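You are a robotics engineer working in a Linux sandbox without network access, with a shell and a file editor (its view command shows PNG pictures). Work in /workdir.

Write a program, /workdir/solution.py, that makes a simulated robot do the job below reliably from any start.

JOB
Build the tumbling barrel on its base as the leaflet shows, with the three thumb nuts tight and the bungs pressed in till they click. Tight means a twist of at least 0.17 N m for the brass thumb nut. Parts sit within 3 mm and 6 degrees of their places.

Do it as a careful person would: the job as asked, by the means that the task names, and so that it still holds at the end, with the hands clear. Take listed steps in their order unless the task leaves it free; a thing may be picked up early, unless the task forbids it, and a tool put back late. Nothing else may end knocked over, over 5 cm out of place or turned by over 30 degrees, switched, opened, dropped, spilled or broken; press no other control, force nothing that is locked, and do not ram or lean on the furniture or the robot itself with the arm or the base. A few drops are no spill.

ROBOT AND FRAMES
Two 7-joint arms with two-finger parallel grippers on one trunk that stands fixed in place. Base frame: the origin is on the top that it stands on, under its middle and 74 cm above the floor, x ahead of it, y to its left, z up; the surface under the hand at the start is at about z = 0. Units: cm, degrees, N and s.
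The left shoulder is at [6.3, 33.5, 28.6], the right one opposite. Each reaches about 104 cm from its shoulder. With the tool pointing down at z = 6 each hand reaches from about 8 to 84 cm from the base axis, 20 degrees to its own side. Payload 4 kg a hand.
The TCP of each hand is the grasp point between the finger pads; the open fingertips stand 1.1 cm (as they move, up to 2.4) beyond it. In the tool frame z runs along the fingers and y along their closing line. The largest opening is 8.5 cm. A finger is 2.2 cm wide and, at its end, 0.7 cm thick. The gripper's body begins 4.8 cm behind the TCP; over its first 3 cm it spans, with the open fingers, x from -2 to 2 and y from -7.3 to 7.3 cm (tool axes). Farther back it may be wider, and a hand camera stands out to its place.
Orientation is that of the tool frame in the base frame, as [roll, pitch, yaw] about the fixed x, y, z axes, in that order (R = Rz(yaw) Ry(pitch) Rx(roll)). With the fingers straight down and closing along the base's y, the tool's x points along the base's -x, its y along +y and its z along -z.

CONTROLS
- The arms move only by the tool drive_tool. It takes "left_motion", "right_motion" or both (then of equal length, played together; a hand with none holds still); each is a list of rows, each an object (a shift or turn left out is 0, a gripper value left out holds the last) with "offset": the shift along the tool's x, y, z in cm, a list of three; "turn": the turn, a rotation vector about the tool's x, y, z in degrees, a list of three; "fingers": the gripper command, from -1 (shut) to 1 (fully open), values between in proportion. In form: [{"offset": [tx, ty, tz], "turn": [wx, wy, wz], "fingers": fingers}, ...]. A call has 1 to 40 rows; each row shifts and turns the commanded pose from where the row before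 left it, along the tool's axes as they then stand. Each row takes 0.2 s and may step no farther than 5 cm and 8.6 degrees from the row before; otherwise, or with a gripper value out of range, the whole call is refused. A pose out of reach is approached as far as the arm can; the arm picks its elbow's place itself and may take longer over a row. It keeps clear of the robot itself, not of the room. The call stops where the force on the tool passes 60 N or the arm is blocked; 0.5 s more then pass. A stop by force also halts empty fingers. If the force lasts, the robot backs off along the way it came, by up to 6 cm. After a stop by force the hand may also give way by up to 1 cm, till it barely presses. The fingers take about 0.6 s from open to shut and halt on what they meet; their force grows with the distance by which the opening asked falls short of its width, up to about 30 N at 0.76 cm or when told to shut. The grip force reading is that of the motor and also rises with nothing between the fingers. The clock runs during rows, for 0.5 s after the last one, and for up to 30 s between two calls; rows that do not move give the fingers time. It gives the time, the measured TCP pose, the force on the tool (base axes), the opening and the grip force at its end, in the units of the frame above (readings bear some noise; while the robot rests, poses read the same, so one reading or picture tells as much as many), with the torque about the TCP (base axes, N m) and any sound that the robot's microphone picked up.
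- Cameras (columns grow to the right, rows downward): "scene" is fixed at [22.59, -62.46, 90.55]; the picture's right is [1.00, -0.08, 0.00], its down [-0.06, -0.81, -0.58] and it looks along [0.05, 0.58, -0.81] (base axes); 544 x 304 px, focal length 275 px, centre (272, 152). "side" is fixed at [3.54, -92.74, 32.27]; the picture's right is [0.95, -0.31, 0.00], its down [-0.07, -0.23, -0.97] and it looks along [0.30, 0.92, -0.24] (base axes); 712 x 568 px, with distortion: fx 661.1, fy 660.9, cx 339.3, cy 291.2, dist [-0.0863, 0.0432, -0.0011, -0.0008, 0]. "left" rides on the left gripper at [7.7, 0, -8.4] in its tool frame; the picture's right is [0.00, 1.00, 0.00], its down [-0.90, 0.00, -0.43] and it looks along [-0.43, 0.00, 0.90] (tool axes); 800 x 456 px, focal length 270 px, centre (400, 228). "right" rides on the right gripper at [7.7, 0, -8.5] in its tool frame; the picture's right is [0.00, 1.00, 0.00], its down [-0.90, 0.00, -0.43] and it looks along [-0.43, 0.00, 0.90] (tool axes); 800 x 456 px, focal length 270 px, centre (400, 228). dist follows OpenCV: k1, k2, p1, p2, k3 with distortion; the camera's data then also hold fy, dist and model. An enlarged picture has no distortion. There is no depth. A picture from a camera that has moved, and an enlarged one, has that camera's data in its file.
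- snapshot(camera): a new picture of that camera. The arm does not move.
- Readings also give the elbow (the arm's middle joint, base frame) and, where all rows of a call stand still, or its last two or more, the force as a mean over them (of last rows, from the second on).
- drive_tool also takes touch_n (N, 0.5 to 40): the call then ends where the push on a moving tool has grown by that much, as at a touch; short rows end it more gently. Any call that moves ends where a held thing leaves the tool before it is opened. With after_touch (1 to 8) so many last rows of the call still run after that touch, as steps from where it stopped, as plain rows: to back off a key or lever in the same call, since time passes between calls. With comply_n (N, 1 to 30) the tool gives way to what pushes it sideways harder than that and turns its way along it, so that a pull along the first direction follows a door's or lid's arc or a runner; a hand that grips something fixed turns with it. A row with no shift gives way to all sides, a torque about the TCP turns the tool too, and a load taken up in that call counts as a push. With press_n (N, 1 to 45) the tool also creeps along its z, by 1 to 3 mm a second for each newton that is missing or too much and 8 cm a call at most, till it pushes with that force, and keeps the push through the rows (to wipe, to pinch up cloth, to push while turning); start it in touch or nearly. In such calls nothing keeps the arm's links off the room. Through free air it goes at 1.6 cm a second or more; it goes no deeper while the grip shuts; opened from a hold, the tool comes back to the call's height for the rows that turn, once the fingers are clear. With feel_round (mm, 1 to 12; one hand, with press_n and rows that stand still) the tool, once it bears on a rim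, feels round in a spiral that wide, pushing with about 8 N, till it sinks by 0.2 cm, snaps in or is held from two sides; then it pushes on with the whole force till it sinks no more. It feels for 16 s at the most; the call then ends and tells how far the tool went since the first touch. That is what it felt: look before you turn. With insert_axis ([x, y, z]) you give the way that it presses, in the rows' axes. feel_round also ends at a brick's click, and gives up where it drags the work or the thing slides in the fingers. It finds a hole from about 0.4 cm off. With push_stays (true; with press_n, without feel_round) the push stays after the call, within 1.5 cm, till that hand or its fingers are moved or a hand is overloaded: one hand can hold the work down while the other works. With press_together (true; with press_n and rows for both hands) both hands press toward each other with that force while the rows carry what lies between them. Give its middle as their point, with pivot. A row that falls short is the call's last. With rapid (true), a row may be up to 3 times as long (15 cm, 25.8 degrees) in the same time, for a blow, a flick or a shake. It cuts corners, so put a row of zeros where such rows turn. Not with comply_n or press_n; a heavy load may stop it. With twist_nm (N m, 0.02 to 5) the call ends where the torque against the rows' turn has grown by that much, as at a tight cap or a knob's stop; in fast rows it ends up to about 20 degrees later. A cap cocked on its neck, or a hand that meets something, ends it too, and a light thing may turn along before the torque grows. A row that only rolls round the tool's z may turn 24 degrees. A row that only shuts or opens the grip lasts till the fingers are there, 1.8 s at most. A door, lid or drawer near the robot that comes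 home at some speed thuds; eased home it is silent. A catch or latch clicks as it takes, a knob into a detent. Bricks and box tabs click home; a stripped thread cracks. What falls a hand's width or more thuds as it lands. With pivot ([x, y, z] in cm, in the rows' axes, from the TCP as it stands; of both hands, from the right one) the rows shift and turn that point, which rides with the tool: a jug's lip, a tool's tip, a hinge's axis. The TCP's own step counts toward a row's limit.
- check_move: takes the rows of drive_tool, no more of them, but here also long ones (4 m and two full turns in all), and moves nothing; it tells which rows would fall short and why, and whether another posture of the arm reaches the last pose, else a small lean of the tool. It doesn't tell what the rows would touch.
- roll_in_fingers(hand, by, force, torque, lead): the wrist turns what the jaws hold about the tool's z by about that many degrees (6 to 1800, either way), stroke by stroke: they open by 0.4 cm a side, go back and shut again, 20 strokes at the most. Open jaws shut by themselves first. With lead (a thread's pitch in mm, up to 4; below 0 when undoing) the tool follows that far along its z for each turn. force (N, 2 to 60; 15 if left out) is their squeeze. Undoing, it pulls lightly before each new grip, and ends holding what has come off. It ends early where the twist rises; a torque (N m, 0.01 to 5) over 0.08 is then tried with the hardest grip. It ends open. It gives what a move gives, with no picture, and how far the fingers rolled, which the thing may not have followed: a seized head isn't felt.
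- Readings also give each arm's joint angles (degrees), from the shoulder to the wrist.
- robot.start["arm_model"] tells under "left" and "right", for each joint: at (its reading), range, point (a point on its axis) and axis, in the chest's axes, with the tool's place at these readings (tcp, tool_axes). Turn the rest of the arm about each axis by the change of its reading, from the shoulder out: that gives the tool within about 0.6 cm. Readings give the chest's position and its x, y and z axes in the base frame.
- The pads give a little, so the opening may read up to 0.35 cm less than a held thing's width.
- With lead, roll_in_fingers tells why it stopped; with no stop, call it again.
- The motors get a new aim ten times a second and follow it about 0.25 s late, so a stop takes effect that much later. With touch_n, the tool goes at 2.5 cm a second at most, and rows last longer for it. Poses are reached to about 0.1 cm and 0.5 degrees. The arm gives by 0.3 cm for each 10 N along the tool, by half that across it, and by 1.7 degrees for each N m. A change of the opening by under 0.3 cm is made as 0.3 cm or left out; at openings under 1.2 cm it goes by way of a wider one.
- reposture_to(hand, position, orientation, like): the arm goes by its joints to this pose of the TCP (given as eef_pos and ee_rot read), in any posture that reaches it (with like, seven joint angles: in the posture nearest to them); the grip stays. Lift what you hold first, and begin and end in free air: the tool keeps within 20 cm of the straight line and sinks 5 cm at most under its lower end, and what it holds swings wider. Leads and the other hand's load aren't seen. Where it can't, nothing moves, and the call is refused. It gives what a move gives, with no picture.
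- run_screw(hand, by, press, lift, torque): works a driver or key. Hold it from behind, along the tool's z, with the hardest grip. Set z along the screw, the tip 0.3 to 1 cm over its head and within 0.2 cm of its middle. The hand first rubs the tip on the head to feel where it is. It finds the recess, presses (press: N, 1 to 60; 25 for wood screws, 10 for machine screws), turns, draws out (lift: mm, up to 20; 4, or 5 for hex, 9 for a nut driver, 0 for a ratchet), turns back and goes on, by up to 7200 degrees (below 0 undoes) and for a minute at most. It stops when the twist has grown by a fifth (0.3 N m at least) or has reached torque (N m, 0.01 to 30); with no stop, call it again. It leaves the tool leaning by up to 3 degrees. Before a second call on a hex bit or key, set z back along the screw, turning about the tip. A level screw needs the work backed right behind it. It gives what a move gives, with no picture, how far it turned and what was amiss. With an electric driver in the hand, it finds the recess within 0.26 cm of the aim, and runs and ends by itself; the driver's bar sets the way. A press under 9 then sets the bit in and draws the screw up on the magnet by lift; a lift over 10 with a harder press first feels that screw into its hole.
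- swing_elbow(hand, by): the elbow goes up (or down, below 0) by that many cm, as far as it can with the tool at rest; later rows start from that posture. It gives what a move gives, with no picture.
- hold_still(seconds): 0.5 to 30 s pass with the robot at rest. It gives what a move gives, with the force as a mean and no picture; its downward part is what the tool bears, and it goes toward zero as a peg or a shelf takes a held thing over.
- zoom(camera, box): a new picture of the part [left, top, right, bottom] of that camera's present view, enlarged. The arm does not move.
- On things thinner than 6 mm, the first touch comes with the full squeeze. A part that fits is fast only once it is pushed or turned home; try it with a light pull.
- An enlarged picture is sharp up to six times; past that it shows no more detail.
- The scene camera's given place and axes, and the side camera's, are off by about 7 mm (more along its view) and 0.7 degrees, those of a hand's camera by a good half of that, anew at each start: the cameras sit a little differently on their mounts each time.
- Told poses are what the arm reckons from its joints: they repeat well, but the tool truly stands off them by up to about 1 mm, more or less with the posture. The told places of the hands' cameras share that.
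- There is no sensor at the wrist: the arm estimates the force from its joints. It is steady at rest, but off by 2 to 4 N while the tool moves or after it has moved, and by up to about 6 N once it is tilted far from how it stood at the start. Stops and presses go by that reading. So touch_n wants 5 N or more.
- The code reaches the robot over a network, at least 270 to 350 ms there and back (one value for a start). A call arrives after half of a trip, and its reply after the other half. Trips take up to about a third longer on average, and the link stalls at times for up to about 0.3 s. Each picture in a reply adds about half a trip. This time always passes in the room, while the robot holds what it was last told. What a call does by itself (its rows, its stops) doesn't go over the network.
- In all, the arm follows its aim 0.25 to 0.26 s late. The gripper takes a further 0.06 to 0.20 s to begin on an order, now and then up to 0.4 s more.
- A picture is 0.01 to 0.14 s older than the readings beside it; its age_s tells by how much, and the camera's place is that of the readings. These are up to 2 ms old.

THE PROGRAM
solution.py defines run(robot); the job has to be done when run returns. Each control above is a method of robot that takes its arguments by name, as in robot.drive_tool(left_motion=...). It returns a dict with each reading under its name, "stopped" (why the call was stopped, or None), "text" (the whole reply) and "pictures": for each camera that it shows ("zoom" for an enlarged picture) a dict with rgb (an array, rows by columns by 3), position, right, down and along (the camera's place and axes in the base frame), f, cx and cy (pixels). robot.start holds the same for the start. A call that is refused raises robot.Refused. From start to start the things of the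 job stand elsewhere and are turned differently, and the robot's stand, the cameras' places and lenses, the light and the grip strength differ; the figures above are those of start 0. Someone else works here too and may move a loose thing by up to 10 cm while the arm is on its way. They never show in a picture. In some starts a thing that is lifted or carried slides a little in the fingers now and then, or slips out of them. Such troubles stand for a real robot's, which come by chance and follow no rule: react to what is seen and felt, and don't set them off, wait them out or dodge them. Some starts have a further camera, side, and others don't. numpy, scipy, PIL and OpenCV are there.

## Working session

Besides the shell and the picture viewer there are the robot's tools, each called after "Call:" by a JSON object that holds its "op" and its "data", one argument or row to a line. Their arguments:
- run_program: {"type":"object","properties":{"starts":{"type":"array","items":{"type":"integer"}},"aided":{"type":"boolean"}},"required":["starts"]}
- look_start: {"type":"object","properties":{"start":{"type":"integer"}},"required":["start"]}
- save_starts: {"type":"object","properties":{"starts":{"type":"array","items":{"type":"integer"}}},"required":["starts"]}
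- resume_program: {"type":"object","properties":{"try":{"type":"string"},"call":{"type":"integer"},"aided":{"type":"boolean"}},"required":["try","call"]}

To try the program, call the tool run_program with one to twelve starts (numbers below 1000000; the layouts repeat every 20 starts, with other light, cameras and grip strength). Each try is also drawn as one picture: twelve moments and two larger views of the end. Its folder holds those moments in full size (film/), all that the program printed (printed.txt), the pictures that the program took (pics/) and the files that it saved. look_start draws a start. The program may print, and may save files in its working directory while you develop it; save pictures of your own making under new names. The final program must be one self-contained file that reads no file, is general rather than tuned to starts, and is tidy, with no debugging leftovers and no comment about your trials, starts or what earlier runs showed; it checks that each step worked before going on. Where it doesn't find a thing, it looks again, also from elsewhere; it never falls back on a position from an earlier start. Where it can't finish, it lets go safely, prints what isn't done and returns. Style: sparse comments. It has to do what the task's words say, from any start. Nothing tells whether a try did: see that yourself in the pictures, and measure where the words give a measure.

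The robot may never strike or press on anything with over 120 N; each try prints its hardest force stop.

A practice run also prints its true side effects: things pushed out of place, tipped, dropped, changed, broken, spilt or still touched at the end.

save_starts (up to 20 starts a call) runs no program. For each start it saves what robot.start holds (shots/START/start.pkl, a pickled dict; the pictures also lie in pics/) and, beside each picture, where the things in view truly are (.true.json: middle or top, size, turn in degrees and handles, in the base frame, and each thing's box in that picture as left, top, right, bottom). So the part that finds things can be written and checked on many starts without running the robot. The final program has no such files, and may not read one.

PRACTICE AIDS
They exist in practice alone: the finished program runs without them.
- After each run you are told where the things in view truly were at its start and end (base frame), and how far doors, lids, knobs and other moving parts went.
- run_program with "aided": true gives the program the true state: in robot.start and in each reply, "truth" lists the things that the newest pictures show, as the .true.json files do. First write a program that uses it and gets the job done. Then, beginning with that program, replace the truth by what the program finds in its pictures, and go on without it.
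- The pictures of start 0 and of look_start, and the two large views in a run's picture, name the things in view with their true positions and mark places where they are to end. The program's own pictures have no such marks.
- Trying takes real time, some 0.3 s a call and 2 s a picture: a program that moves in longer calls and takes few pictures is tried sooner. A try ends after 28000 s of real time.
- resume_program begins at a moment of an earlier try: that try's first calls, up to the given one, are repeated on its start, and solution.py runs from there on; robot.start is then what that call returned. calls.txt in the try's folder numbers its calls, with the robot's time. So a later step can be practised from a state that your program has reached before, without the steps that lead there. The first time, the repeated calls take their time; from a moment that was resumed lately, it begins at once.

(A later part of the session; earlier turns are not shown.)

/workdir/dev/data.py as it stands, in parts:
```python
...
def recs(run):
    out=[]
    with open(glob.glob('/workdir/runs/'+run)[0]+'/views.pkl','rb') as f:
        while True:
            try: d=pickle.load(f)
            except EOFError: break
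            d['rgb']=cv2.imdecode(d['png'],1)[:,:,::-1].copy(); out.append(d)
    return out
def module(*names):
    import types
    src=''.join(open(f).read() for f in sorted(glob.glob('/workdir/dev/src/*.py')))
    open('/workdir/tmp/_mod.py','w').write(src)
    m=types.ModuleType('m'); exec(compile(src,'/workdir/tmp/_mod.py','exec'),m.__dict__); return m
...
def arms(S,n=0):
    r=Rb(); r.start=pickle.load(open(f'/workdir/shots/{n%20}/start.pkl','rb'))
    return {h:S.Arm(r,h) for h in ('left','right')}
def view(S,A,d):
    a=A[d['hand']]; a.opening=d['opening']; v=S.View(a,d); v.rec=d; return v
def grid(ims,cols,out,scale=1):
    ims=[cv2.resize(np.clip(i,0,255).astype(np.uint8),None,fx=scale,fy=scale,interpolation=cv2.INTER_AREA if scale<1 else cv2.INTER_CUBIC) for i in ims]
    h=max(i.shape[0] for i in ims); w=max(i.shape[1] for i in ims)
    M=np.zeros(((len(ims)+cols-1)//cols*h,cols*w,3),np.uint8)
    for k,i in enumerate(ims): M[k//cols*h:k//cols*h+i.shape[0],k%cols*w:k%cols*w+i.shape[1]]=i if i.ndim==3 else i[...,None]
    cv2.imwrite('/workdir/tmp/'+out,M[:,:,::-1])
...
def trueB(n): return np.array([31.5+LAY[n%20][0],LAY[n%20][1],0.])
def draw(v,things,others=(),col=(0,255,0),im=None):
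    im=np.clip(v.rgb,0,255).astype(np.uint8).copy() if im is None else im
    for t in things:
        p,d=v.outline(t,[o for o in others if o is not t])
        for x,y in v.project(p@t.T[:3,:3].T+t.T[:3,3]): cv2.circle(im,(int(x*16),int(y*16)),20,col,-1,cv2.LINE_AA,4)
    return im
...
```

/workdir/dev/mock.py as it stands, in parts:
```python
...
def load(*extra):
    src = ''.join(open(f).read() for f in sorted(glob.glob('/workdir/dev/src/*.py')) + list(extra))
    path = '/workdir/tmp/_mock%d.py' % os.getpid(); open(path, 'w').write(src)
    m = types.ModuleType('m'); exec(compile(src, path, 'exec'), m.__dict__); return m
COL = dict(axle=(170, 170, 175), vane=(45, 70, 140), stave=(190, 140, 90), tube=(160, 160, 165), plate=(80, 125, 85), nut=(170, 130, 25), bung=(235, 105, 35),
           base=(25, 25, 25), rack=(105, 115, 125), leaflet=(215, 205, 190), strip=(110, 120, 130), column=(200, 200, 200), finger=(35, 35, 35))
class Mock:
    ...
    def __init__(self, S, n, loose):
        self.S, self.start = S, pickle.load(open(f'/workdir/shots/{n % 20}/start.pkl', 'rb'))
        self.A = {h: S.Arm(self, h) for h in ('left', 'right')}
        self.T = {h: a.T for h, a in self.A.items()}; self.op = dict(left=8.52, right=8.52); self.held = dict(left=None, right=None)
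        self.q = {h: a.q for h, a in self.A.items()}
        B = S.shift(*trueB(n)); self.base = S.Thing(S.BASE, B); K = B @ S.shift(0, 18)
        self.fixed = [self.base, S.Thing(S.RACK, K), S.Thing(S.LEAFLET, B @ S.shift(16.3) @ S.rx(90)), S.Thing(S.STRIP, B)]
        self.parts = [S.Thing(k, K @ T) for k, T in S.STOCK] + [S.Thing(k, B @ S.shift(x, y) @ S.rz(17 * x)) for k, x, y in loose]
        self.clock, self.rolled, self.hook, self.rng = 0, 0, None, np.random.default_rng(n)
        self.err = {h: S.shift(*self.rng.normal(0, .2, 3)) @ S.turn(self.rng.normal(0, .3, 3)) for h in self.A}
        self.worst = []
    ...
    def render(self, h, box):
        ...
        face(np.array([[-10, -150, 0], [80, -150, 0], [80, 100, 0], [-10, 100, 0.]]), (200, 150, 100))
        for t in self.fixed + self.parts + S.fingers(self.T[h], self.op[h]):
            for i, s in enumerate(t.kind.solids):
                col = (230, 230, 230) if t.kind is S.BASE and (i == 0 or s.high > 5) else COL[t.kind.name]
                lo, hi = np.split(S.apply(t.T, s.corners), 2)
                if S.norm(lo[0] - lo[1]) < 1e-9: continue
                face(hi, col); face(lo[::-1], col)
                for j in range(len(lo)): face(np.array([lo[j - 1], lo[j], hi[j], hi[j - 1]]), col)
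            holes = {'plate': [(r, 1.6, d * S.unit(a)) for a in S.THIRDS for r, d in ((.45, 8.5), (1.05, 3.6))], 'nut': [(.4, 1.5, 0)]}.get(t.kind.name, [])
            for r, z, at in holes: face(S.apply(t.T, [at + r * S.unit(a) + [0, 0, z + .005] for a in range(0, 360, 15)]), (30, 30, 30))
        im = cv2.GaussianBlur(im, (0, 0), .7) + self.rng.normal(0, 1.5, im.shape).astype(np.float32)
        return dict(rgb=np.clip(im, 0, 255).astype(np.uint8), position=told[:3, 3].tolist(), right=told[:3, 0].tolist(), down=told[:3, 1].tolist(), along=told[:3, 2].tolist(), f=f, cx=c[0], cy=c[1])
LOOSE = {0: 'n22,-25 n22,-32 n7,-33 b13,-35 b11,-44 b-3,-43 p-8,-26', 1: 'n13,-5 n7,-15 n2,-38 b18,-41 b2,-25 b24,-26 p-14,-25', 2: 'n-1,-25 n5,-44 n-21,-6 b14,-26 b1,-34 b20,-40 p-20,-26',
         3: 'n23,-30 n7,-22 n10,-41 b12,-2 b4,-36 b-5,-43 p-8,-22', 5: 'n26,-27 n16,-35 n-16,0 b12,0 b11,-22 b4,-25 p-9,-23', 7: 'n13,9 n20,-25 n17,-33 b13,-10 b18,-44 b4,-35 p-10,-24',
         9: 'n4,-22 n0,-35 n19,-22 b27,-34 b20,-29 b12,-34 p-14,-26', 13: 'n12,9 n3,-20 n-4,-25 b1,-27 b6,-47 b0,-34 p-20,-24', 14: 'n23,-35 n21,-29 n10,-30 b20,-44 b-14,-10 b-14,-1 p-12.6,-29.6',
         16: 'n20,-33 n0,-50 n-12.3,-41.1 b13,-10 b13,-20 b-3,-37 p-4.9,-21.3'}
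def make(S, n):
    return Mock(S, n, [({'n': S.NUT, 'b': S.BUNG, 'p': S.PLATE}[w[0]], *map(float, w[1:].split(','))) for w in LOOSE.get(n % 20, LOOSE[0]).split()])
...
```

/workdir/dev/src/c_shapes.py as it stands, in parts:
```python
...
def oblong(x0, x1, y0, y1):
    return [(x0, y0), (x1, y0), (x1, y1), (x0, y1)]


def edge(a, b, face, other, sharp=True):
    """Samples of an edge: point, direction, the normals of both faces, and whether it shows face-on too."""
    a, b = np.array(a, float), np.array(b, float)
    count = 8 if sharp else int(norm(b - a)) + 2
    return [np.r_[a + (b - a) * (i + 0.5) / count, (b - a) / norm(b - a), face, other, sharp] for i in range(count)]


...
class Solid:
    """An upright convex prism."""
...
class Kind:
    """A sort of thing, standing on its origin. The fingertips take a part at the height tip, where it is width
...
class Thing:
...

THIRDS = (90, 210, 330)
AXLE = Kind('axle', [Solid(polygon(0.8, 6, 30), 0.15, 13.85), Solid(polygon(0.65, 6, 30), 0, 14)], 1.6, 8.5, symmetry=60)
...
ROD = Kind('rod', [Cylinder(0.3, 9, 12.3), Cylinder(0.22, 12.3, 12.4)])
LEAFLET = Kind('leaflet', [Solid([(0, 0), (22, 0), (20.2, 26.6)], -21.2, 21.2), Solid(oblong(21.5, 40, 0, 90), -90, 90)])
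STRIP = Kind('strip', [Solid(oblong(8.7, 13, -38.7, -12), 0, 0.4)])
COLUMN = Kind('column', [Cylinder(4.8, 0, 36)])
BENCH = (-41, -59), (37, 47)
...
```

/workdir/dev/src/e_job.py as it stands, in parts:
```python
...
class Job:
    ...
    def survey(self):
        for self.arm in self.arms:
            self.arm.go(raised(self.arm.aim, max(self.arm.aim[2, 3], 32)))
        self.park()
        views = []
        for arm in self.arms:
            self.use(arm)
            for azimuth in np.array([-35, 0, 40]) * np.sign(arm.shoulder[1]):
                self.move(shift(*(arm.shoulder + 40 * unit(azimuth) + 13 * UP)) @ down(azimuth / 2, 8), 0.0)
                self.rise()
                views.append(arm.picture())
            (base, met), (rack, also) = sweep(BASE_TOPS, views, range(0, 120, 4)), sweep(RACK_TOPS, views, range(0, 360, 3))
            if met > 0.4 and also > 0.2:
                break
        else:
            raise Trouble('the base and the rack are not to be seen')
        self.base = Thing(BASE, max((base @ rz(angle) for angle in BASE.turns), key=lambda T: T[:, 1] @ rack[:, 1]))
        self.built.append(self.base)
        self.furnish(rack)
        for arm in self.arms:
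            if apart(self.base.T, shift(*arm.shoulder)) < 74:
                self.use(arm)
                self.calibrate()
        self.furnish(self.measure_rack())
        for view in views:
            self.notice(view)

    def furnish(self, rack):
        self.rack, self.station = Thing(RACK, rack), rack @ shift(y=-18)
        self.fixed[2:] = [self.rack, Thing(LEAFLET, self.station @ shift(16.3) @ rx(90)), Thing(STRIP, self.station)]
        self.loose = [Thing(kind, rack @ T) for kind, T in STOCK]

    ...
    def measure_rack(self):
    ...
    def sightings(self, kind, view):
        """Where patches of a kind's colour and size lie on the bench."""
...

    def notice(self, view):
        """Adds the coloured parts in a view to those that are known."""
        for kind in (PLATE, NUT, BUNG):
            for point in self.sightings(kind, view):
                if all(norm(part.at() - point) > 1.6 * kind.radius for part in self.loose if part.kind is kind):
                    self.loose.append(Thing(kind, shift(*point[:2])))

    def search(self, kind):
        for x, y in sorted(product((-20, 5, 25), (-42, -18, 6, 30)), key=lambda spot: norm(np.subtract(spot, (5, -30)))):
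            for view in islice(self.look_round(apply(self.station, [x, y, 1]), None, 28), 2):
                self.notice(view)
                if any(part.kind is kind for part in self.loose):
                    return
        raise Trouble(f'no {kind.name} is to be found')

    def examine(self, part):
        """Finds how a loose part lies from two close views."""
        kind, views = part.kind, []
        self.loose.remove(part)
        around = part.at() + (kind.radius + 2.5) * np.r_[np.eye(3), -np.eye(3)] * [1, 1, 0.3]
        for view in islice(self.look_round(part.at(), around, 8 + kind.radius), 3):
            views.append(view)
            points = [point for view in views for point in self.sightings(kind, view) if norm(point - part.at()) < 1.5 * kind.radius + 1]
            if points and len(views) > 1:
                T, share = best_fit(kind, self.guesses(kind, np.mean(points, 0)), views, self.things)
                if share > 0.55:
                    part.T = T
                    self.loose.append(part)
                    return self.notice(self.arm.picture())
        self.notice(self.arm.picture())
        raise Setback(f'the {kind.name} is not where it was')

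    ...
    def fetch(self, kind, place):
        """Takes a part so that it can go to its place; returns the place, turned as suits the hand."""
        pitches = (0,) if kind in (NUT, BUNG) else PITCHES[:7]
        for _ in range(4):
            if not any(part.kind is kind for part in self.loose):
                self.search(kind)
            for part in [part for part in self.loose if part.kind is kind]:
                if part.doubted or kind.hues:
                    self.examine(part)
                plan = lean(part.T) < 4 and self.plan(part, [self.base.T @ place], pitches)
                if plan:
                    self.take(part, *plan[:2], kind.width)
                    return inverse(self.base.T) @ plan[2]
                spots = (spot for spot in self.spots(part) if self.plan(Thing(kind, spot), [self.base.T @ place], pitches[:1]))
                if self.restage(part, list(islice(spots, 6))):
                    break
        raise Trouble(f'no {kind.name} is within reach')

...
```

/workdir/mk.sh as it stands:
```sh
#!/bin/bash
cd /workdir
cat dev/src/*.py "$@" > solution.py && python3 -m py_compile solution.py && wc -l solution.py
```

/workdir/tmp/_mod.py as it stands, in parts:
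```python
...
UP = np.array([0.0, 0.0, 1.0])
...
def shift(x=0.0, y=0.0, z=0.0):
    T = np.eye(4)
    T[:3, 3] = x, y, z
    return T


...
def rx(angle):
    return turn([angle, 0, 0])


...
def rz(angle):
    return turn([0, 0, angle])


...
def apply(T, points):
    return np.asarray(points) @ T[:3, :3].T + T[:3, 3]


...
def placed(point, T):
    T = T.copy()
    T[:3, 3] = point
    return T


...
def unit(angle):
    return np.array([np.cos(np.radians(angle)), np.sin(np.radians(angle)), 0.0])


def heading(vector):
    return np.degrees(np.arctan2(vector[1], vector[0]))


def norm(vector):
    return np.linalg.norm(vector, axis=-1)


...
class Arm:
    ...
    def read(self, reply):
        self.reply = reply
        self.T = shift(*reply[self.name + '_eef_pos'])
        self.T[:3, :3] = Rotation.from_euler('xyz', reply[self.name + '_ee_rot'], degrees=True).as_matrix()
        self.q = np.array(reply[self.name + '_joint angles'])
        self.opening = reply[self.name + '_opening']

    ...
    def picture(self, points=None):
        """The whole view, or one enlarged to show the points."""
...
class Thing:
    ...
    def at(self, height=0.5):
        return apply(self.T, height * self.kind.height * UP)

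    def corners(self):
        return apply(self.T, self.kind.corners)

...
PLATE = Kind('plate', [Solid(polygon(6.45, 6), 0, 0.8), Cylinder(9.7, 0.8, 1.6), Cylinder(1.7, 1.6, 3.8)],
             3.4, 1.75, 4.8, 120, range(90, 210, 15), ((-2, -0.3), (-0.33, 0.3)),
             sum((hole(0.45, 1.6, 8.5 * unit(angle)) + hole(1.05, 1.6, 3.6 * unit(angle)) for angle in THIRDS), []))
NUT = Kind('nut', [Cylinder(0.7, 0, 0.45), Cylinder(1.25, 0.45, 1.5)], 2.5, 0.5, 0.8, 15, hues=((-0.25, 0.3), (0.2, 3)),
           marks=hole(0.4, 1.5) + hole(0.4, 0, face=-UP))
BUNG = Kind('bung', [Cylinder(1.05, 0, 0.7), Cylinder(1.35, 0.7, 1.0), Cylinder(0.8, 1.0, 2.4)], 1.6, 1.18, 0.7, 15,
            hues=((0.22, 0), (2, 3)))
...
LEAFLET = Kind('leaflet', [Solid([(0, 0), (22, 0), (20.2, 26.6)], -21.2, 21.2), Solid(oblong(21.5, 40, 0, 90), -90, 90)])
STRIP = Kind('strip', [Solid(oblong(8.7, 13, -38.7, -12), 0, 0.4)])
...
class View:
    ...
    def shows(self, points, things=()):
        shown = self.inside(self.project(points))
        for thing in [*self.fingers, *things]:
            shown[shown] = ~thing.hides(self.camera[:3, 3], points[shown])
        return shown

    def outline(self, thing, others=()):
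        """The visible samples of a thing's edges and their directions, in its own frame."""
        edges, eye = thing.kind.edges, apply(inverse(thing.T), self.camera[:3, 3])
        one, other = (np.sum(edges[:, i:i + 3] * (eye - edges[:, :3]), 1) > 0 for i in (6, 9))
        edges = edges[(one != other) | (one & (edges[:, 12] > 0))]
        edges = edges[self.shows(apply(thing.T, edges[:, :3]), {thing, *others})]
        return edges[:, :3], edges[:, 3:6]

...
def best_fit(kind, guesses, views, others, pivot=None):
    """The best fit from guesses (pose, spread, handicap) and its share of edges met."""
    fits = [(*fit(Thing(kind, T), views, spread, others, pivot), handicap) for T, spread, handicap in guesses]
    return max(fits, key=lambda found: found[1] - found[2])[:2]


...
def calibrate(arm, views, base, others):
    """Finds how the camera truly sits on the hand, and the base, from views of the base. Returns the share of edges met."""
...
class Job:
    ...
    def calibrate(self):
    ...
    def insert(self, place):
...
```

View /workdir/tmp/m1.png

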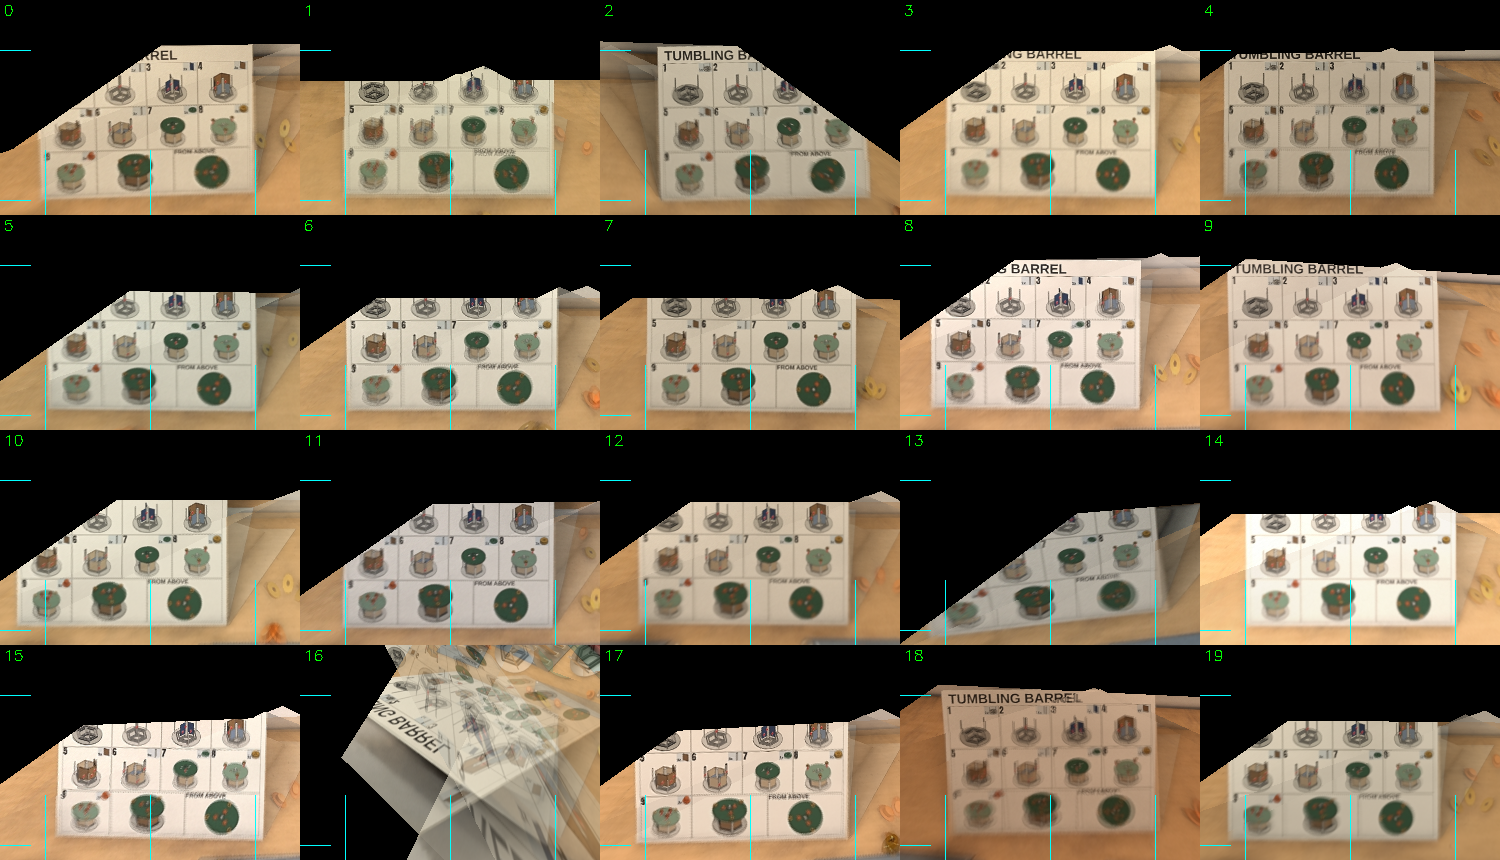

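```bash
cd /workdir && python3 - <<'E'
p='/workdir/dev/src/c_shapes.py'; s=open(p).read()
a=s.index("LEAFLET = Kind"); b=s.index("COLUMN = Kind")
s=s[:a]+'''LEAFLET = Kind('leaflet', [Solid([(0, 0), (19.5, 0), (15.6, 27)], -21, 21)], plain=True, marks=leaflet_lines())
FITTINGS = Kind('fittings', [Solid(oblong(8.7, 13, -38.7, -12), 0, 0.4), Solid(oblong(37.8, 60, -90, 90), 0, 90)], plain=True)
'''+s[b:]
s=s.replace('''THIRDS = (90''','''def leaflet_lines():
    """The rim of the sloping leaflet and the rules between its rows; y is up."""
    up, face, side = unit(60), unit(150), UP
    lines = [(s * up + z * side, s * up + (z + 14) * side) for s in (0.5, 9.8, 18.8, 31) for z in (-21, -7, 7)]
    lines += [(s * up + z * side, (s + 7.5) * up + z * side) for s in (1, 8.5, 16, 23.5) for z in (-21, 21)]
    return sum((edge(a, b, face, face) for a, b in lines), [])


THIRDS = (90''')
open(p,'w').write(s)
E
cat > dev/t8.py <<'E'
import sys,time; sys.path.insert(0,'/workdir/dev')
from data import *
S=module(); ims=[]; out={}
for n in range(20,40):
    R=recs('01[45]_start%d'%n); A=arms(S,n); V=[view(S,A,r) for r in R if r['tag']=='survey']
    B=S.Thing(S.BASE,S.shift(*trueB(n)))
    S.calibrate(A['right'],[view(S,A,r) for r in R if r['tag']=='base' and r['hand']=='right'],S.Thing(S.BASE,B.T),[])
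    t=time.time(); F=B.T@S.shift(15.5,1)
    T,s=S.best_fit(S.LEAFLET,[(F@S.shift(y=y)@S.rx(90),(2,3,.05,.2,.5,5),0) for y in (-4,0,4)],V,[],F)
    L=S.Thing(S.LEAFLET,T); out[n%20]=T
    print(n%20,T[:3,3]-trueB(n),'%.1f %.2f %.1fs'%(S.heading(T[:,0]),s,time.time()-t))
    v=max(V,key=lambda v:len(v.outline(L)[0])); ims.append(draw(v,[L])[:260])
grid(ims,4,'m1.png',.5)
pickle.dump(out,open('/workdir/dev/leaflet.pkl','wb'))
E
python3 dev/t8.py
```

```text
0 [15.34  0.46  0.  ] 0.9 0.74 1.2s
1 [16.46  0.3   0.02] 0.6 0.50 1.1s
2 [15.6  -2.92 -0.  ] 2.1 0.60 0.9s
3 [16.42  0.03  0.03] 0.3 0.68 1.1s
4 [15.95  4.39  0.01] -0.5 0.57 1.2s
5 [16.5  -0.13  0.03] 0.0 0.72 1.0s
6 [16.53 -0.28  0.03] -0.1 0.59 1.1s
7 [16.49 -0.04  0.02] -0.0 0.72 1.0s
8 [15.23  3.19  0.03] -0.6 0.62 1.2s
9 [15.88  3.02  0.06] 2.8 0.63 1.0s
10 [14.88  5.78  0.04] 0.3 0.67 1.5s
11 [15.1   0.49 -0.01] -0.8 0.74 0.9s
12 [14.63  1.48  0.04] -0.1 0.63 1.0s
13 [16.45  0.02 -0.01] -0.0 0.82 0.8s
14 [16.39 -0.11  0.04] 0.2 0.67 1.0s
15 [15.65 -1.58  0.07] -2.3 0.62 1.1s
16 [16.67 -0.88 -0.01] -0.5 0.38 1.2s
17 [15.85  1.8   0.02] -1.8 0.66 0.8s
18 [15.65 -0.56  0.03] 2.6 0.52 1.2s
19 [15.86  3.36  0.02] 0.5 0.50 1.1s
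```

View /workdir/tmp/m1.png

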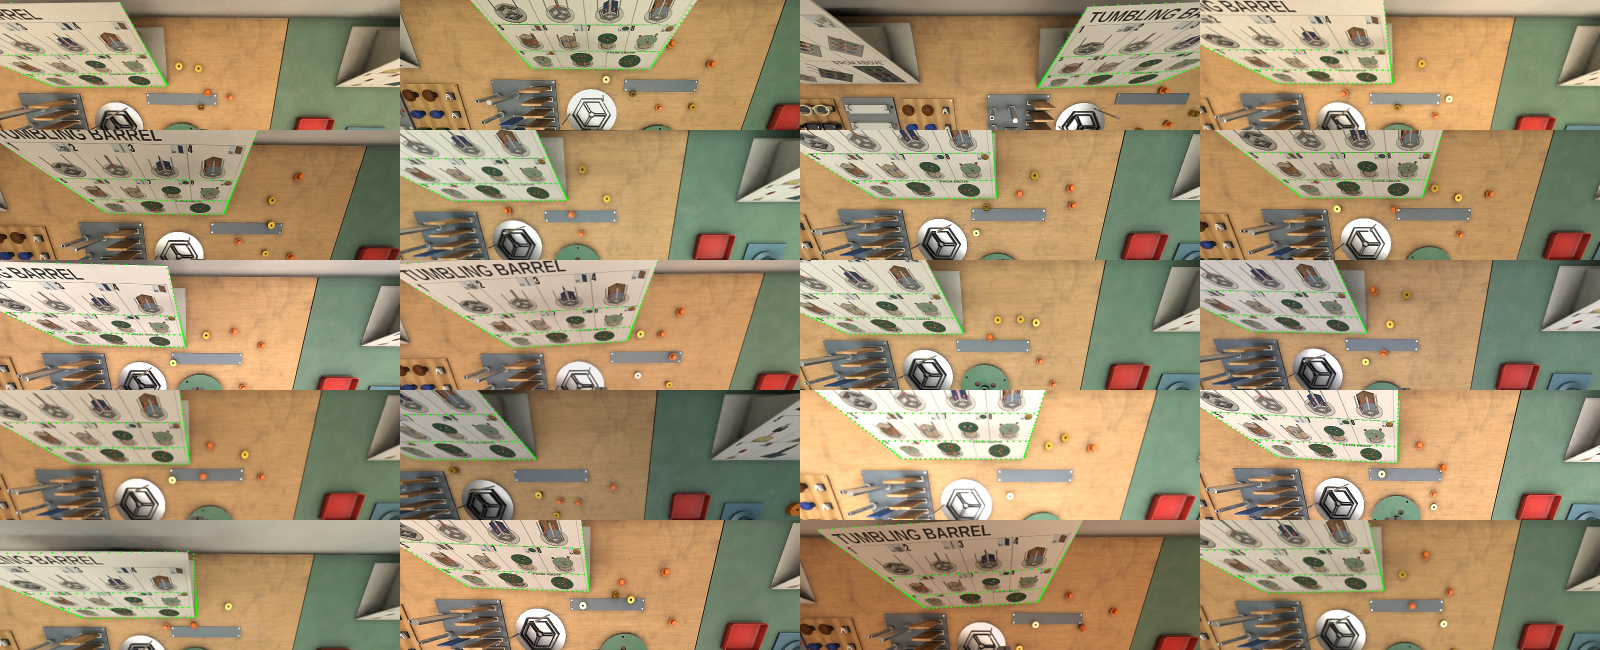

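```bash
cd /workdir && python3 - <<'E'
p='/workdir/dev/src/e_job.py'; s=open(p).read()
s=s.replace('''        self.furnish(self.measure_rack())
        for view in views:
''','''        self.furnish(self.measure_rack())
        foot = placed(self.leaflet.T[:3, 3], self.station)
        self.leaflet.T, _ = best_fit(LEAFLET, [(shift(y=y) @ self.leaflet.T, (2, 3, 0.05, 0.2, 0.5, 5), 0) for y in (-4, 0, 4)], views, [], foot)
        for view in views:
''')
s=s.replace('''        self.fixed[2:] = [self.rack, Thing(LEAFLET, self.station @ shift(16.3) @ rx(90)), Thing(STRIP, self.station)]
''','''        self.leaflet = Thing(LEAFLET, self.station @ shift(15.5, 1) @ rx(90))
        self.fixed[2:] = [self.rack, self.leaflet, Thing(FITTINGS, self.station)]
''')
a=s.index("    def notice(self"); b=s.index("    def search(self")
s=s[:a]+'''    def notice(self, view, known=None):
        """Brings the list of the coloured parts up to date."""
        for kind in (PLATE, NUT, BUNG):
            points = self.sightings(kind, view)
            for part in [part for part in self.loose if part.kind is kind and part is not known]:
                others = [thing for thing in self.things if thing is not part and thing.kind is not kind]
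                if all(norm(point - part.at()) > kind.radius for point in points) and view.shows(part.corners()[::9], others).all():
                    self.loose.remove(part)
            for point in points:
                if all(norm(part.at() - point) > 1.6 * kind.radius for part in self.loose if part.kind is kind):
                    self.loose.append(Thing(kind, shift(*point[:2])))

'''+s[b:]
s=s.replace("                    return self.notice(self.arm.picture())\n","                    return self.notice(self.arm.picture(), part)\n")
s=s.replace('''            for part in [part for part in self.loose if part.kind is kind]:
                if part.doubted or kind.hues:
''','''            for part in [part for part in self.loose if part.kind is kind]:
                if part not in self.loose:
                    continue
                if part.doubted or kind.hues:
''')
open(p,'w').write(s)
p='/workdir/dev/mock.py'; s=open(p).read()
s=s.replace("S.Thing(S.LEAFLET, B @ S.shift(16.3) @ S.rx(90)), S.Thing(S.STRIP, B)]","S.Thing(S.LEAFLET, pickle.load(open('/workdir/dev/leaflet.pkl', 'rb'))[n % 20]), S.Thing(S.FITTINGS, B)]")
s=s.replace("strip=(110","fittings=(110")
a=s.index("LOOSE = {"); b=s.index("def make(")
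s=s[:a]+'''LOOSE = pickle.load(open('/workdir/dev/loose.pkl', 'rb'))
for n, more in {2: ' b20,-42', 9: ' p-14,-26', 14: ' n6,-28', 16: ' n-12.3,-41.1', 18: ' n12,-28 p-14,-26'}.items(): LOOSE[n] += more
'''+s[b:]
s=s.replace("S.Thing(k, B @ S.shift(x, y) @ S.rz(17 * x))","S.Thing(k, B @ S.shift(x, y, .4 * (8 < x < 13.7 and -39 < y < -11.5)) @ S.rz(17 * x))")
s=s.replace("""            holes = {""","""            if t.kind is S.LEAFLET:
                for h0 in (9.8, 18.8): face(S.apply(t.T, [(h0 + d) * S.unit(60) + .01 * S.unit(150) + [0, 0, z] for d, z in ((0, -21), (0, 21), (.15, 21), (.15, -21))]), (60, 60, 60))
            holes = {""")
open(p,'w').write(s)
E
export OMP_NUM_THREADS=1 OPENBLAS_NUM_THREADS=1; (for n in 9 11; do timeout 270 python3 dev/mock.py $n 2>&1 | tail -8; done) & (for n in 7 10; do timeout 270 python3 dev/mock.py $n 2>&1 | tail -8; done); wait; ./mk.sh dev/dbg.py
```

```text
The barrel is built.
7 clock 923 real 138 []
The barrel is built.
9 clock 1018 real 166 []
    points = [point for view in views for point in self.sightings(kind, view) if norm(point - part.at()) < 1.5 * kind.radius + 1]
                                                   ~~~~~~~~~~~~~~^^^^^^^^^^^^
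  File "/workdir/tmp/_mock4461.py", line 827, in sightings
    for pixel, area in view.patches(kind):
                       ~~~~~~~~~~~~^^^^^^
  File "/workdir/tmp/_mock4461.py", line 525, in patches
    mask = cv2.inRange(self.hues - self.arm.wood, *kind.hues)
TypeError: Value after * must be an iterable, not NoneType
The barrel is built.
11 clock 947 real 143 []
1201 solution.py
```

```bash
cd /workdir && grep -n -m1 -B9 '!!!' runs/mock_10/log.txt | cut -c1-220; sed -n 1,40p runs/mock_10/log.txt | grep -v '^  #' | cut -c1-200
```

```text
431-  watch off [ 0.05 -0.37  0.04] rot [ 0.05 -0.08  2.17]
432-  #268 285 l drive 1  [29.09 -9.31  8.43] [ 179.96    0.14 -150.01] F [0 0 0] op 2.06 q [61 38  0 97  0 45 88] ['']
433-> check tube [-7.36 -4.25  0.8 ] yaw 150.0 lean 0.0 cpu 78
434-  #269 285 l drive 2  [29.09 -9.31 10.43] [ 179.96    0.14 -150.01] F [0 0 0] op 2.06 q [61 36  0 96  0 48 88] ['']
435-  #270 286 l drive 2  [29.09 -9.31 15.23] [ 179.96    0.14 -150.01] F [0 0 0] op 2.06 q [61 32  0 93  0 55 88] ['']
436-    best [271] check base 0.61 [0.61 0.7 ] [36.52 -4.98  0.  ] yaw -1.8 lean 0.0 moved [-0.02 -0.02  0.  ] 
437-    best [271] check tube 0.91 [0.91 0.92] [29.06 -9.3   0.8 ] yaw 148.2 lean 0.1 moved [ 0.03 -0.3   0.  ] ERR [0.05 0.04 0.03] tilt 0
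438-  #272 286 l drive 2  [29.09 -9.31 17.23] [ 179.96    0.14 -150.01] F [0 0 0] op 2.06 q [61 31  0 91  0 58 88] ['']
439-  #273 286 l drive 1  [29.09 -9.31 21.  ] [ 179.96    0.14 -150.01] F [0 0 0] op 2.06 q [61 28  0 88  0 64 88] ['']
440:!!! check Setback the tube does not sit in its place
> survey cpu 1
> calibrate cpu 4
  error [0.2  0.17 0.07] [-0.16 -0.28 -0.24] base [36.5  -4.99  0.  ] yaw 0.0 lean 0.0 [0.27 0.37] ['right']
> calibrate cpu 8
  error [-0.2   0.01 -0.16] [ 0.34 -0.12  0.02] base [36.5 -5.   0. ] yaw -0.0 lean 0.0 [0.27 0.38] ['right', 'left']
> measure_rack cpu 11
    fit [35, 37] measure_rack stocked rack 0.72 [36.51 13.    0.04] yaw 0.0 lean 0.1 moved [-0.49  0.5   0.04] 
    best [8, 12, 16] survey leaflet 0.77 [0.42 0.51 0.77] [51.15  0.73  0.04] yaw 0.3 lean 89.9 moved [-0.86  8.73 -0.04] 
  loose [('plate', [31.7, -26.9]), ('nut', [56.5, -32.4]), ('nut', [56.8, -40.1]), ('nut', [55.8, -45.5]), ('bung', [50.7, -29.5]), ('bung', [42.2, -47.9]), ('bung', [33.4, -53.7])]
===== mount axle [0.  0.  0.8] yaw 0.0 lean 0.0 cpu 14
> take axle [44.   22.5   0.64] yaw 90.0 lean 0.1 left [-0.   -0.   10.93] yaw 180.0 lean 180.0  cpu 14
    fit [39] take axle 0.69 [44.   22.56  0.65] yaw 90.0 lean 0.1 moved [-0.    0.05  0.  ] ERR [-0.01  0.07  0.05] tilt 0
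    fit [41] take axle 0.75 [43.99 22.59  0.65] yaw 90.0 lean 0.1 moved [-0.01  0.03  0.  ] ERR [-0.01  0.09  0.05] tilt 0
```

Call:
{"op": "run_program", "data": {
  "starts": [54,55,56,51],
  "aided": true
}}

```text
start 54: the program ran to its end; ended at 1004 s after 639 calls; force stops 0; side effects: barrel vane is still touched; picture: runs/021_start54/film.png
truly, at the start (base frame, cm): wooden stave middle [26.5, -2.0, 5.6], turned -90.0 degrees; wooden stave middle [30.5, -2.0, 5.6], turned -90.0 degrees; wooden stave middle [34.5, -2.0, 5.6], turned -90.0 degrees; wooden stave middle [38.5, -2.0, 5.6], turned -90.0 degrees; wooden stave middle [42.5, -2.0, 5.6], turned -90.0 degrees; wooden stave middle [46.5, -2.0, 5.6], turned -90.0 degrees; blue vane middle [26.5, 7.5, 5.5], turned -90.0 degrees; blue vane middle [31.0, 7.5, 5.5], turned -90.0 degrees; blue vane middle [35.5, 7.5, 5.5], turned -90.0 degrees; six-sided axle middle [44.0, 7.5, 7.6], turned -90.0 degrees; spacer tube middle [29.5, 14.4, 5.6], turned -90.0 degrees; spacer tube middle [36.5, 14.4, 5.6], turned -90.0 degrees; spacer tube middle [43.5, 14.4, 5.6], turned -90.0 degrees; green end plate middle [23.9, -49.6, 1.9], turned 12.0 degrees; brass thumb nut middle [57.4, -49.0, 0.8], turned -104.0 degrees; orange bung middle [22.4, -21.7, 1.2], turned -71.0 degrees
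truly, at the end (base frame, cm): wooden stave middle [26.5, -2.0, 5.6], turned -90.0 degrees; wooden stave middle [30.5, -2.0, 5.6], turned -90.0 degrees; wooden stave middle [34.5, -2.0, 5.6], turned -90.0 degrees; wooden stave middle [38.5, -2.0, 5.6], turned -90.0 degrees; wooden stave middle [42.5, -2.0, 5.6], turned -90.0 degrees; wooden stave middle [46.5, -2.0, 5.6], turned -90.0 degrees; blue vane middle [26.5, 7.5, 5.5], turned -90.0 degrees; blue vane middle [31.1, 69.0, 32.2], turned 55.0 degrees; blue vane middle [39.2, -18.4, 5.7], turned 30.0 degrees; six-sided axle middle [36.5, -20.0, 7.8], turned -120.0 degrees; spacer tube middle [29.5, 14.4, 5.6], turned -90.0 degrees; spacer tube middle [36.5, 14.4, 5.6], turned -90.0 degrees; spacer tube middle [43.5, 14.4, 5.6], turned -90.0 degrees; green end plate middle [23.9, -49.6, 1.9], turned 12.0 degrees; brass thumb nut middle [57.4, -49.0, 0.8], turned -104.0 degrees; orange bung middle [22.4, -21.7, 1.2], turned -71.0 degrees
vane: the vane does not sit in its place
vane: the vane does not go in
vane: the vane does not go in
vane: the vane does not go in
vane: the vane does not go in
vane: the vane does not go in
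vane: the vane does not go in
vane: the vane does not go in
Not done: a vane could not be mounted.

start 55: the program ran to its end; ended at 2254 s after 997 calls; force stops 0; side effects: barrel bung is still touched; picture: runs/021_start55/film.png
truly, at the start (base frame, cm): wooden stave middle [26.5, 8.0, 5.6], turned -90.0 degrees; wooden stave middle [30.5, 8.0, 5.6], turned -90.0 degrees; wooden stave middle [34.5, 8.0, 5.6], turned -90.0 degrees; wooden stave middle [38.5, 8.0, 5.6], turned -90.0 degrees; wooden stave middle [42.5, 8.0, 5.6], turned -90.0 degrees; wooden stave middle [46.5, 8.0, 5.6], turned -90.0 degrees; blue vane middle [26.5, 17.5, 5.5], turned -90.0 degrees; blue vane middle [31.0, 17.5, 5.5], turned -90.0 degrees; blue vane middle [35.5, 17.5, 5.5], turned -90.0 degrees; six-sided axle middle [44.0, 17.5, 7.6], turned -90.0 degrees; spacer tube middle [29.5, 24.4, 5.6], turned -90.0 degrees; spacer tube middle [36.5, 24.4, 5.6], turned -90.0 degrees; spacer tube middle [43.5, 24.4, 5.6], turned -90.0 degrees; green end plate middle [30.1, -32.3, 1.9], turned -89.0 degrees; brass thumb nut middle [27.2, -49.3, 0.8], turned -21.0 degrees; orange bung middle [50.3, -48.7, 1.5], turned 80.0 degrees
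truly, at the end (base frame, cm): wooden stave middle [39.6, -14.5, 5.8], turned -151.0 degrees; wooden stave middle [34.0, -14.4, 5.8], turned 148.0 degrees; wooden stave middle [31.4, -9.5, 5.8], turned 88.0 degrees; wooden stave middle [34.4, -4.7, 5.8], turned 28.0 degrees; wooden stave middle [39.9, -4.9, 5.8], turned -32.0 degrees; wooden stave middle [42.5, -9.8, 5.8], turned -92.0 degrees; blue vane middle [36.9, -12.8, 5.7], turned -92.0 degrees; blue vane middle [34.2, -7.9, 5.7], turned -31.0 degrees; blue vane middle [39.8, -8.1, 5.7], turned 28.0 degrees; six-sided axle middle [37.0, -9.6, 7.8], turned -1.0 degrees; spacer tube middle [44.2, -14.1, 5.8], turned -122.0 degrees; spacer tube middle [29.5, -13.7, 5.8], turned 57.0 degrees; spacer tube middle [37.2, -1.2, 5.8], turned 118.0 degrees; green end plate middle [37.0, -9.7, 11.9], turned -92.0 degrees; brass thumb nut middle [44.2, -14.1, 12.4], turned 176.0 degrees; orange bung middle [50.3, -48.7, 1.5], turned 80.0 degrees
bung: the bung does not go in
bung: the bung does not go in
bung: the bung does not go in
bung: the bung does not go in
bung: the bung does not go in
bung: the bung does not go in
bung: the bung does not go in
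bung: the bung does not go in
Not done: a bung could not be mounted.

start 56: the program crashed; ended at 131 s after 60 calls; force stops 0; side effects: none; picture: runs/021_start56/film.png
truly, at the start (base frame, cm): wooden stave middle [16.5, 8.0, 5.6], turned -90.0 degrees; wooden stave middle [20.5, 8.0, 5.6], turned -90.0 degrees; wooden stave middle [24.5, 8.0, 5.6], turned -90.0 degrees; wooden stave middle [28.5, 8.0, 5.6], turned -90.0 degrees; wooden stave middle [32.5, 8.0, 5.6], turned -90.0 degrees; wooden stave middle [36.5, 8.0, 5.6], turned -90.0 degrees; blue vane middle [16.5, 17.5, 5.5], turned -90.0 degrees; blue vane middle [21.0, 17.5, 5.5], turned -90.0 degrees; blue vane middle [25.5, 17.5, 5.5], turned -90.0 degrees; six-sided axle middle [34.0, 17.5, 7.6], turned -90.0 degrees; spacer tube middle [19.5, 24.4, 5.6], turned -90.0 degrees; spacer tube middle [26.5, 24.4, 5.6], turned -90.0 degrees; spacer tube middle [33.5, 24.4, 5.6], turned -90.0 degrees; green end plate middle [21.6, -31.3, 1.9], turned -90.0 degrees; brass thumb nut middle [14.2, -51.1, 0.8], turned 116.0 degrees; orange bung middle [39.7, -20.3, 1.2], turned 79.0 degrees
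truly, at the end (base frame, cm): wooden stave middle [16.5, 8.0, 5.6], turned -90.0 degrees; wooden stave middle [20.5, 8.0, 5.6], turned -90.0 degrees; wooden stave middle [24.5, 8.0, 5.6], turned -90.0 degrees; wooden stave middle [28.5, 8.0, 5.6], turned -90.0 degrees; wooden stave middle [32.5, 8.0, 5.6], turned -90.0 degrees; wooden stave middle [36.5, 8.0, 5.6], turned -90.0 degrees; blue vane middle [16.5, 17.5, 5.5], turned -90.0 degrees; blue vane middle [21.0, 17.5, 5.5], turned -90.0 degrees; blue vane middle [25.5, 17.5, 5.5], turned -90.0 degrees; six-sided axle middle [26.5, -10.0, 7.8], turned -60.0 degrees; spacer tube middle [19.5, 24.4, 5.6], turned -90.0 degrees; spacer tube middle [26.5, 24.4, 5.6], turned -90.0 degrees; spacer tube middle [33.5, 24.4, 5.6], turned -90.0 degrees; green end plate middle [21.6, -31.3, 1.9], turned -90.0 degrees; brass thumb nut middle [14.2, -51.1, 0.8], turned 116.0 degrees; orange bung middle [39.7, -20.3, 1.2], turned 79.0 degrees
Traceback (most recent call last):
  File "solution.py", line 1199, in run
    _run(robot)
    ~~~~^^^^^^^
  File "solution.py", line 1116, in run
    job.build()
    ~~~~~~~~~^^
  File "solution.py", line 1110, in build
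    self.mount(kind, place)
    ~~~~~~~~~~^^^^^^^^^^^^^
  File "solution.py", line 1183, in g
    r = f(self, *a, **k)
  File "solution.py", line 1098, in mount
    return self.check(kind, place)
           ~~~~~~~~~~^^^^^^^^^^^^^
  File "solution.py", line 1183, in g
    r = f(self, *a, **k)
  File "solution.py", line 1083, in check
    self.rise()
    ~~~~~~~~~^^
  File "solution.py", line 734, in rise
    arm.reposture()
    ~~~~~~~~~~~~~^^
  File "solution.py", line 240, in reposture
    self.read(self.robot.reposture_to(
              ~~~~~~~~~~~~~~~~~~~~~~~^
  File "solution.py", line 1129, in g
    r = f(**kw)
Refused: it found no way there; nothing moved

start 51: the program crashed; ended at 2 s after 2 calls; force stops 0; side effects: none; picture: runs/021_start51/film.png
truly, at the start (base frame, cm): wooden stave middle [26.5, 18.0, 5.6], turned -90.0 degrees; wooden stave middle [30.5, 18.0, 5.6], turned -90.0 degrees; wooden stave middle [34.5, 18.0, 5.6], turned -90.0 degrees; wooden stave middle [38.5, 18.0, 5.6], turned -90.0 degrees; wooden stave middle [42.5, 18.0, 5.6], turned -90.0 degrees; wooden stave middle [46.5, 18.0, 5.6], turned -90.0 degrees; blue vane middle [26.5, 27.5, 5.5], turned -90.0 degrees; blue vane middle [31.0, 27.5, 5.5], turned -90.0 degrees; blue vane middle [35.5, 27.5, 5.5], turned -90.0 degrees; six-sided axle middle [44.0, 27.5, 7.6], turned -90.0 degrees; spacer tube middle [29.5, 34.4, 5.6], turned -90.0 degrees; spacer tube middle [36.5, 34.4, 5.6], turned -90.0 degrees; spacer tube middle [43.5, 34.4, 5.6], turned -90.0 degrees; green end plate middle [23.5, -25.3, 1.9], turned -1.0 degrees; brass thumb nut middle [41.3, -19.4, 0.8], turned 118.0 degrees; orange bung middle [27.2, -40.0, 1.2], turned 149.0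 degrees
truly, at the end (base frame, cm): wooden stave middle [26.5, 18.0, 5.6], turned -90.0 degrees; wooden stave middle [30.5, 18.0, 5.6], turned -90.0 degrees; wooden stave middle [34.5, 18.0, 5.6], turned -90.0 degrees; wooden stave middle [38.5, 18.0, 5.6], turned -90.0 degrees; wooden stave middle [42.5, 18.0, 5.6], turned -90.0 degrees; wooden stave middle [46.5, 18.0, 5.6], turned -90.0 degrees; blue vane middle [26.5, 27.5, 5.5], turned -90.0 degrees; blue vane middle [31.0, 27.5, 5.5], turned -90.0 degrees; blue vane middle [35.5, 27.5, 5.5], turned -90.0 degrees; six-sided axle middle [44.0, 27.5, 7.6], turned -90.0 degrees; spacer tube middle [29.5, 34.4, 5.6], turned -90.0 degrees; spacer tube middle [36.5, 34.4, 5.6], turned -90.0 degrees; spacer tube middle [43.5, 34.4, 5.6], turned -90.0 degrees; green end plate middle [23.5, -25.3, 1.9], turned -1.0 degrees; brass thumb nut middle [41.3, -19.4, 0.8], turned 118.0 degrees; orange bung middle [27.2, -40.0, 1.2], turned 149.0 degrees
Not done: there is no clear way.
Traceback (most recent call last):
  File "solution.py", line 1199, in run
    _run(robot)
    ~~~~^^^^^^^
  File "solution.py", line 1120, in run
    job.park()
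    ~~~~~~~~^^
  File "solution.py", line 737, in park
    self.move(self.arm.home)
    ~~~~~~~~~^^^^^^^^^^^^^^^
  File "solution.py", line 725, in move
    raise Setback('there is no clear way')
<run_path>.Setback: there is no clear way
```

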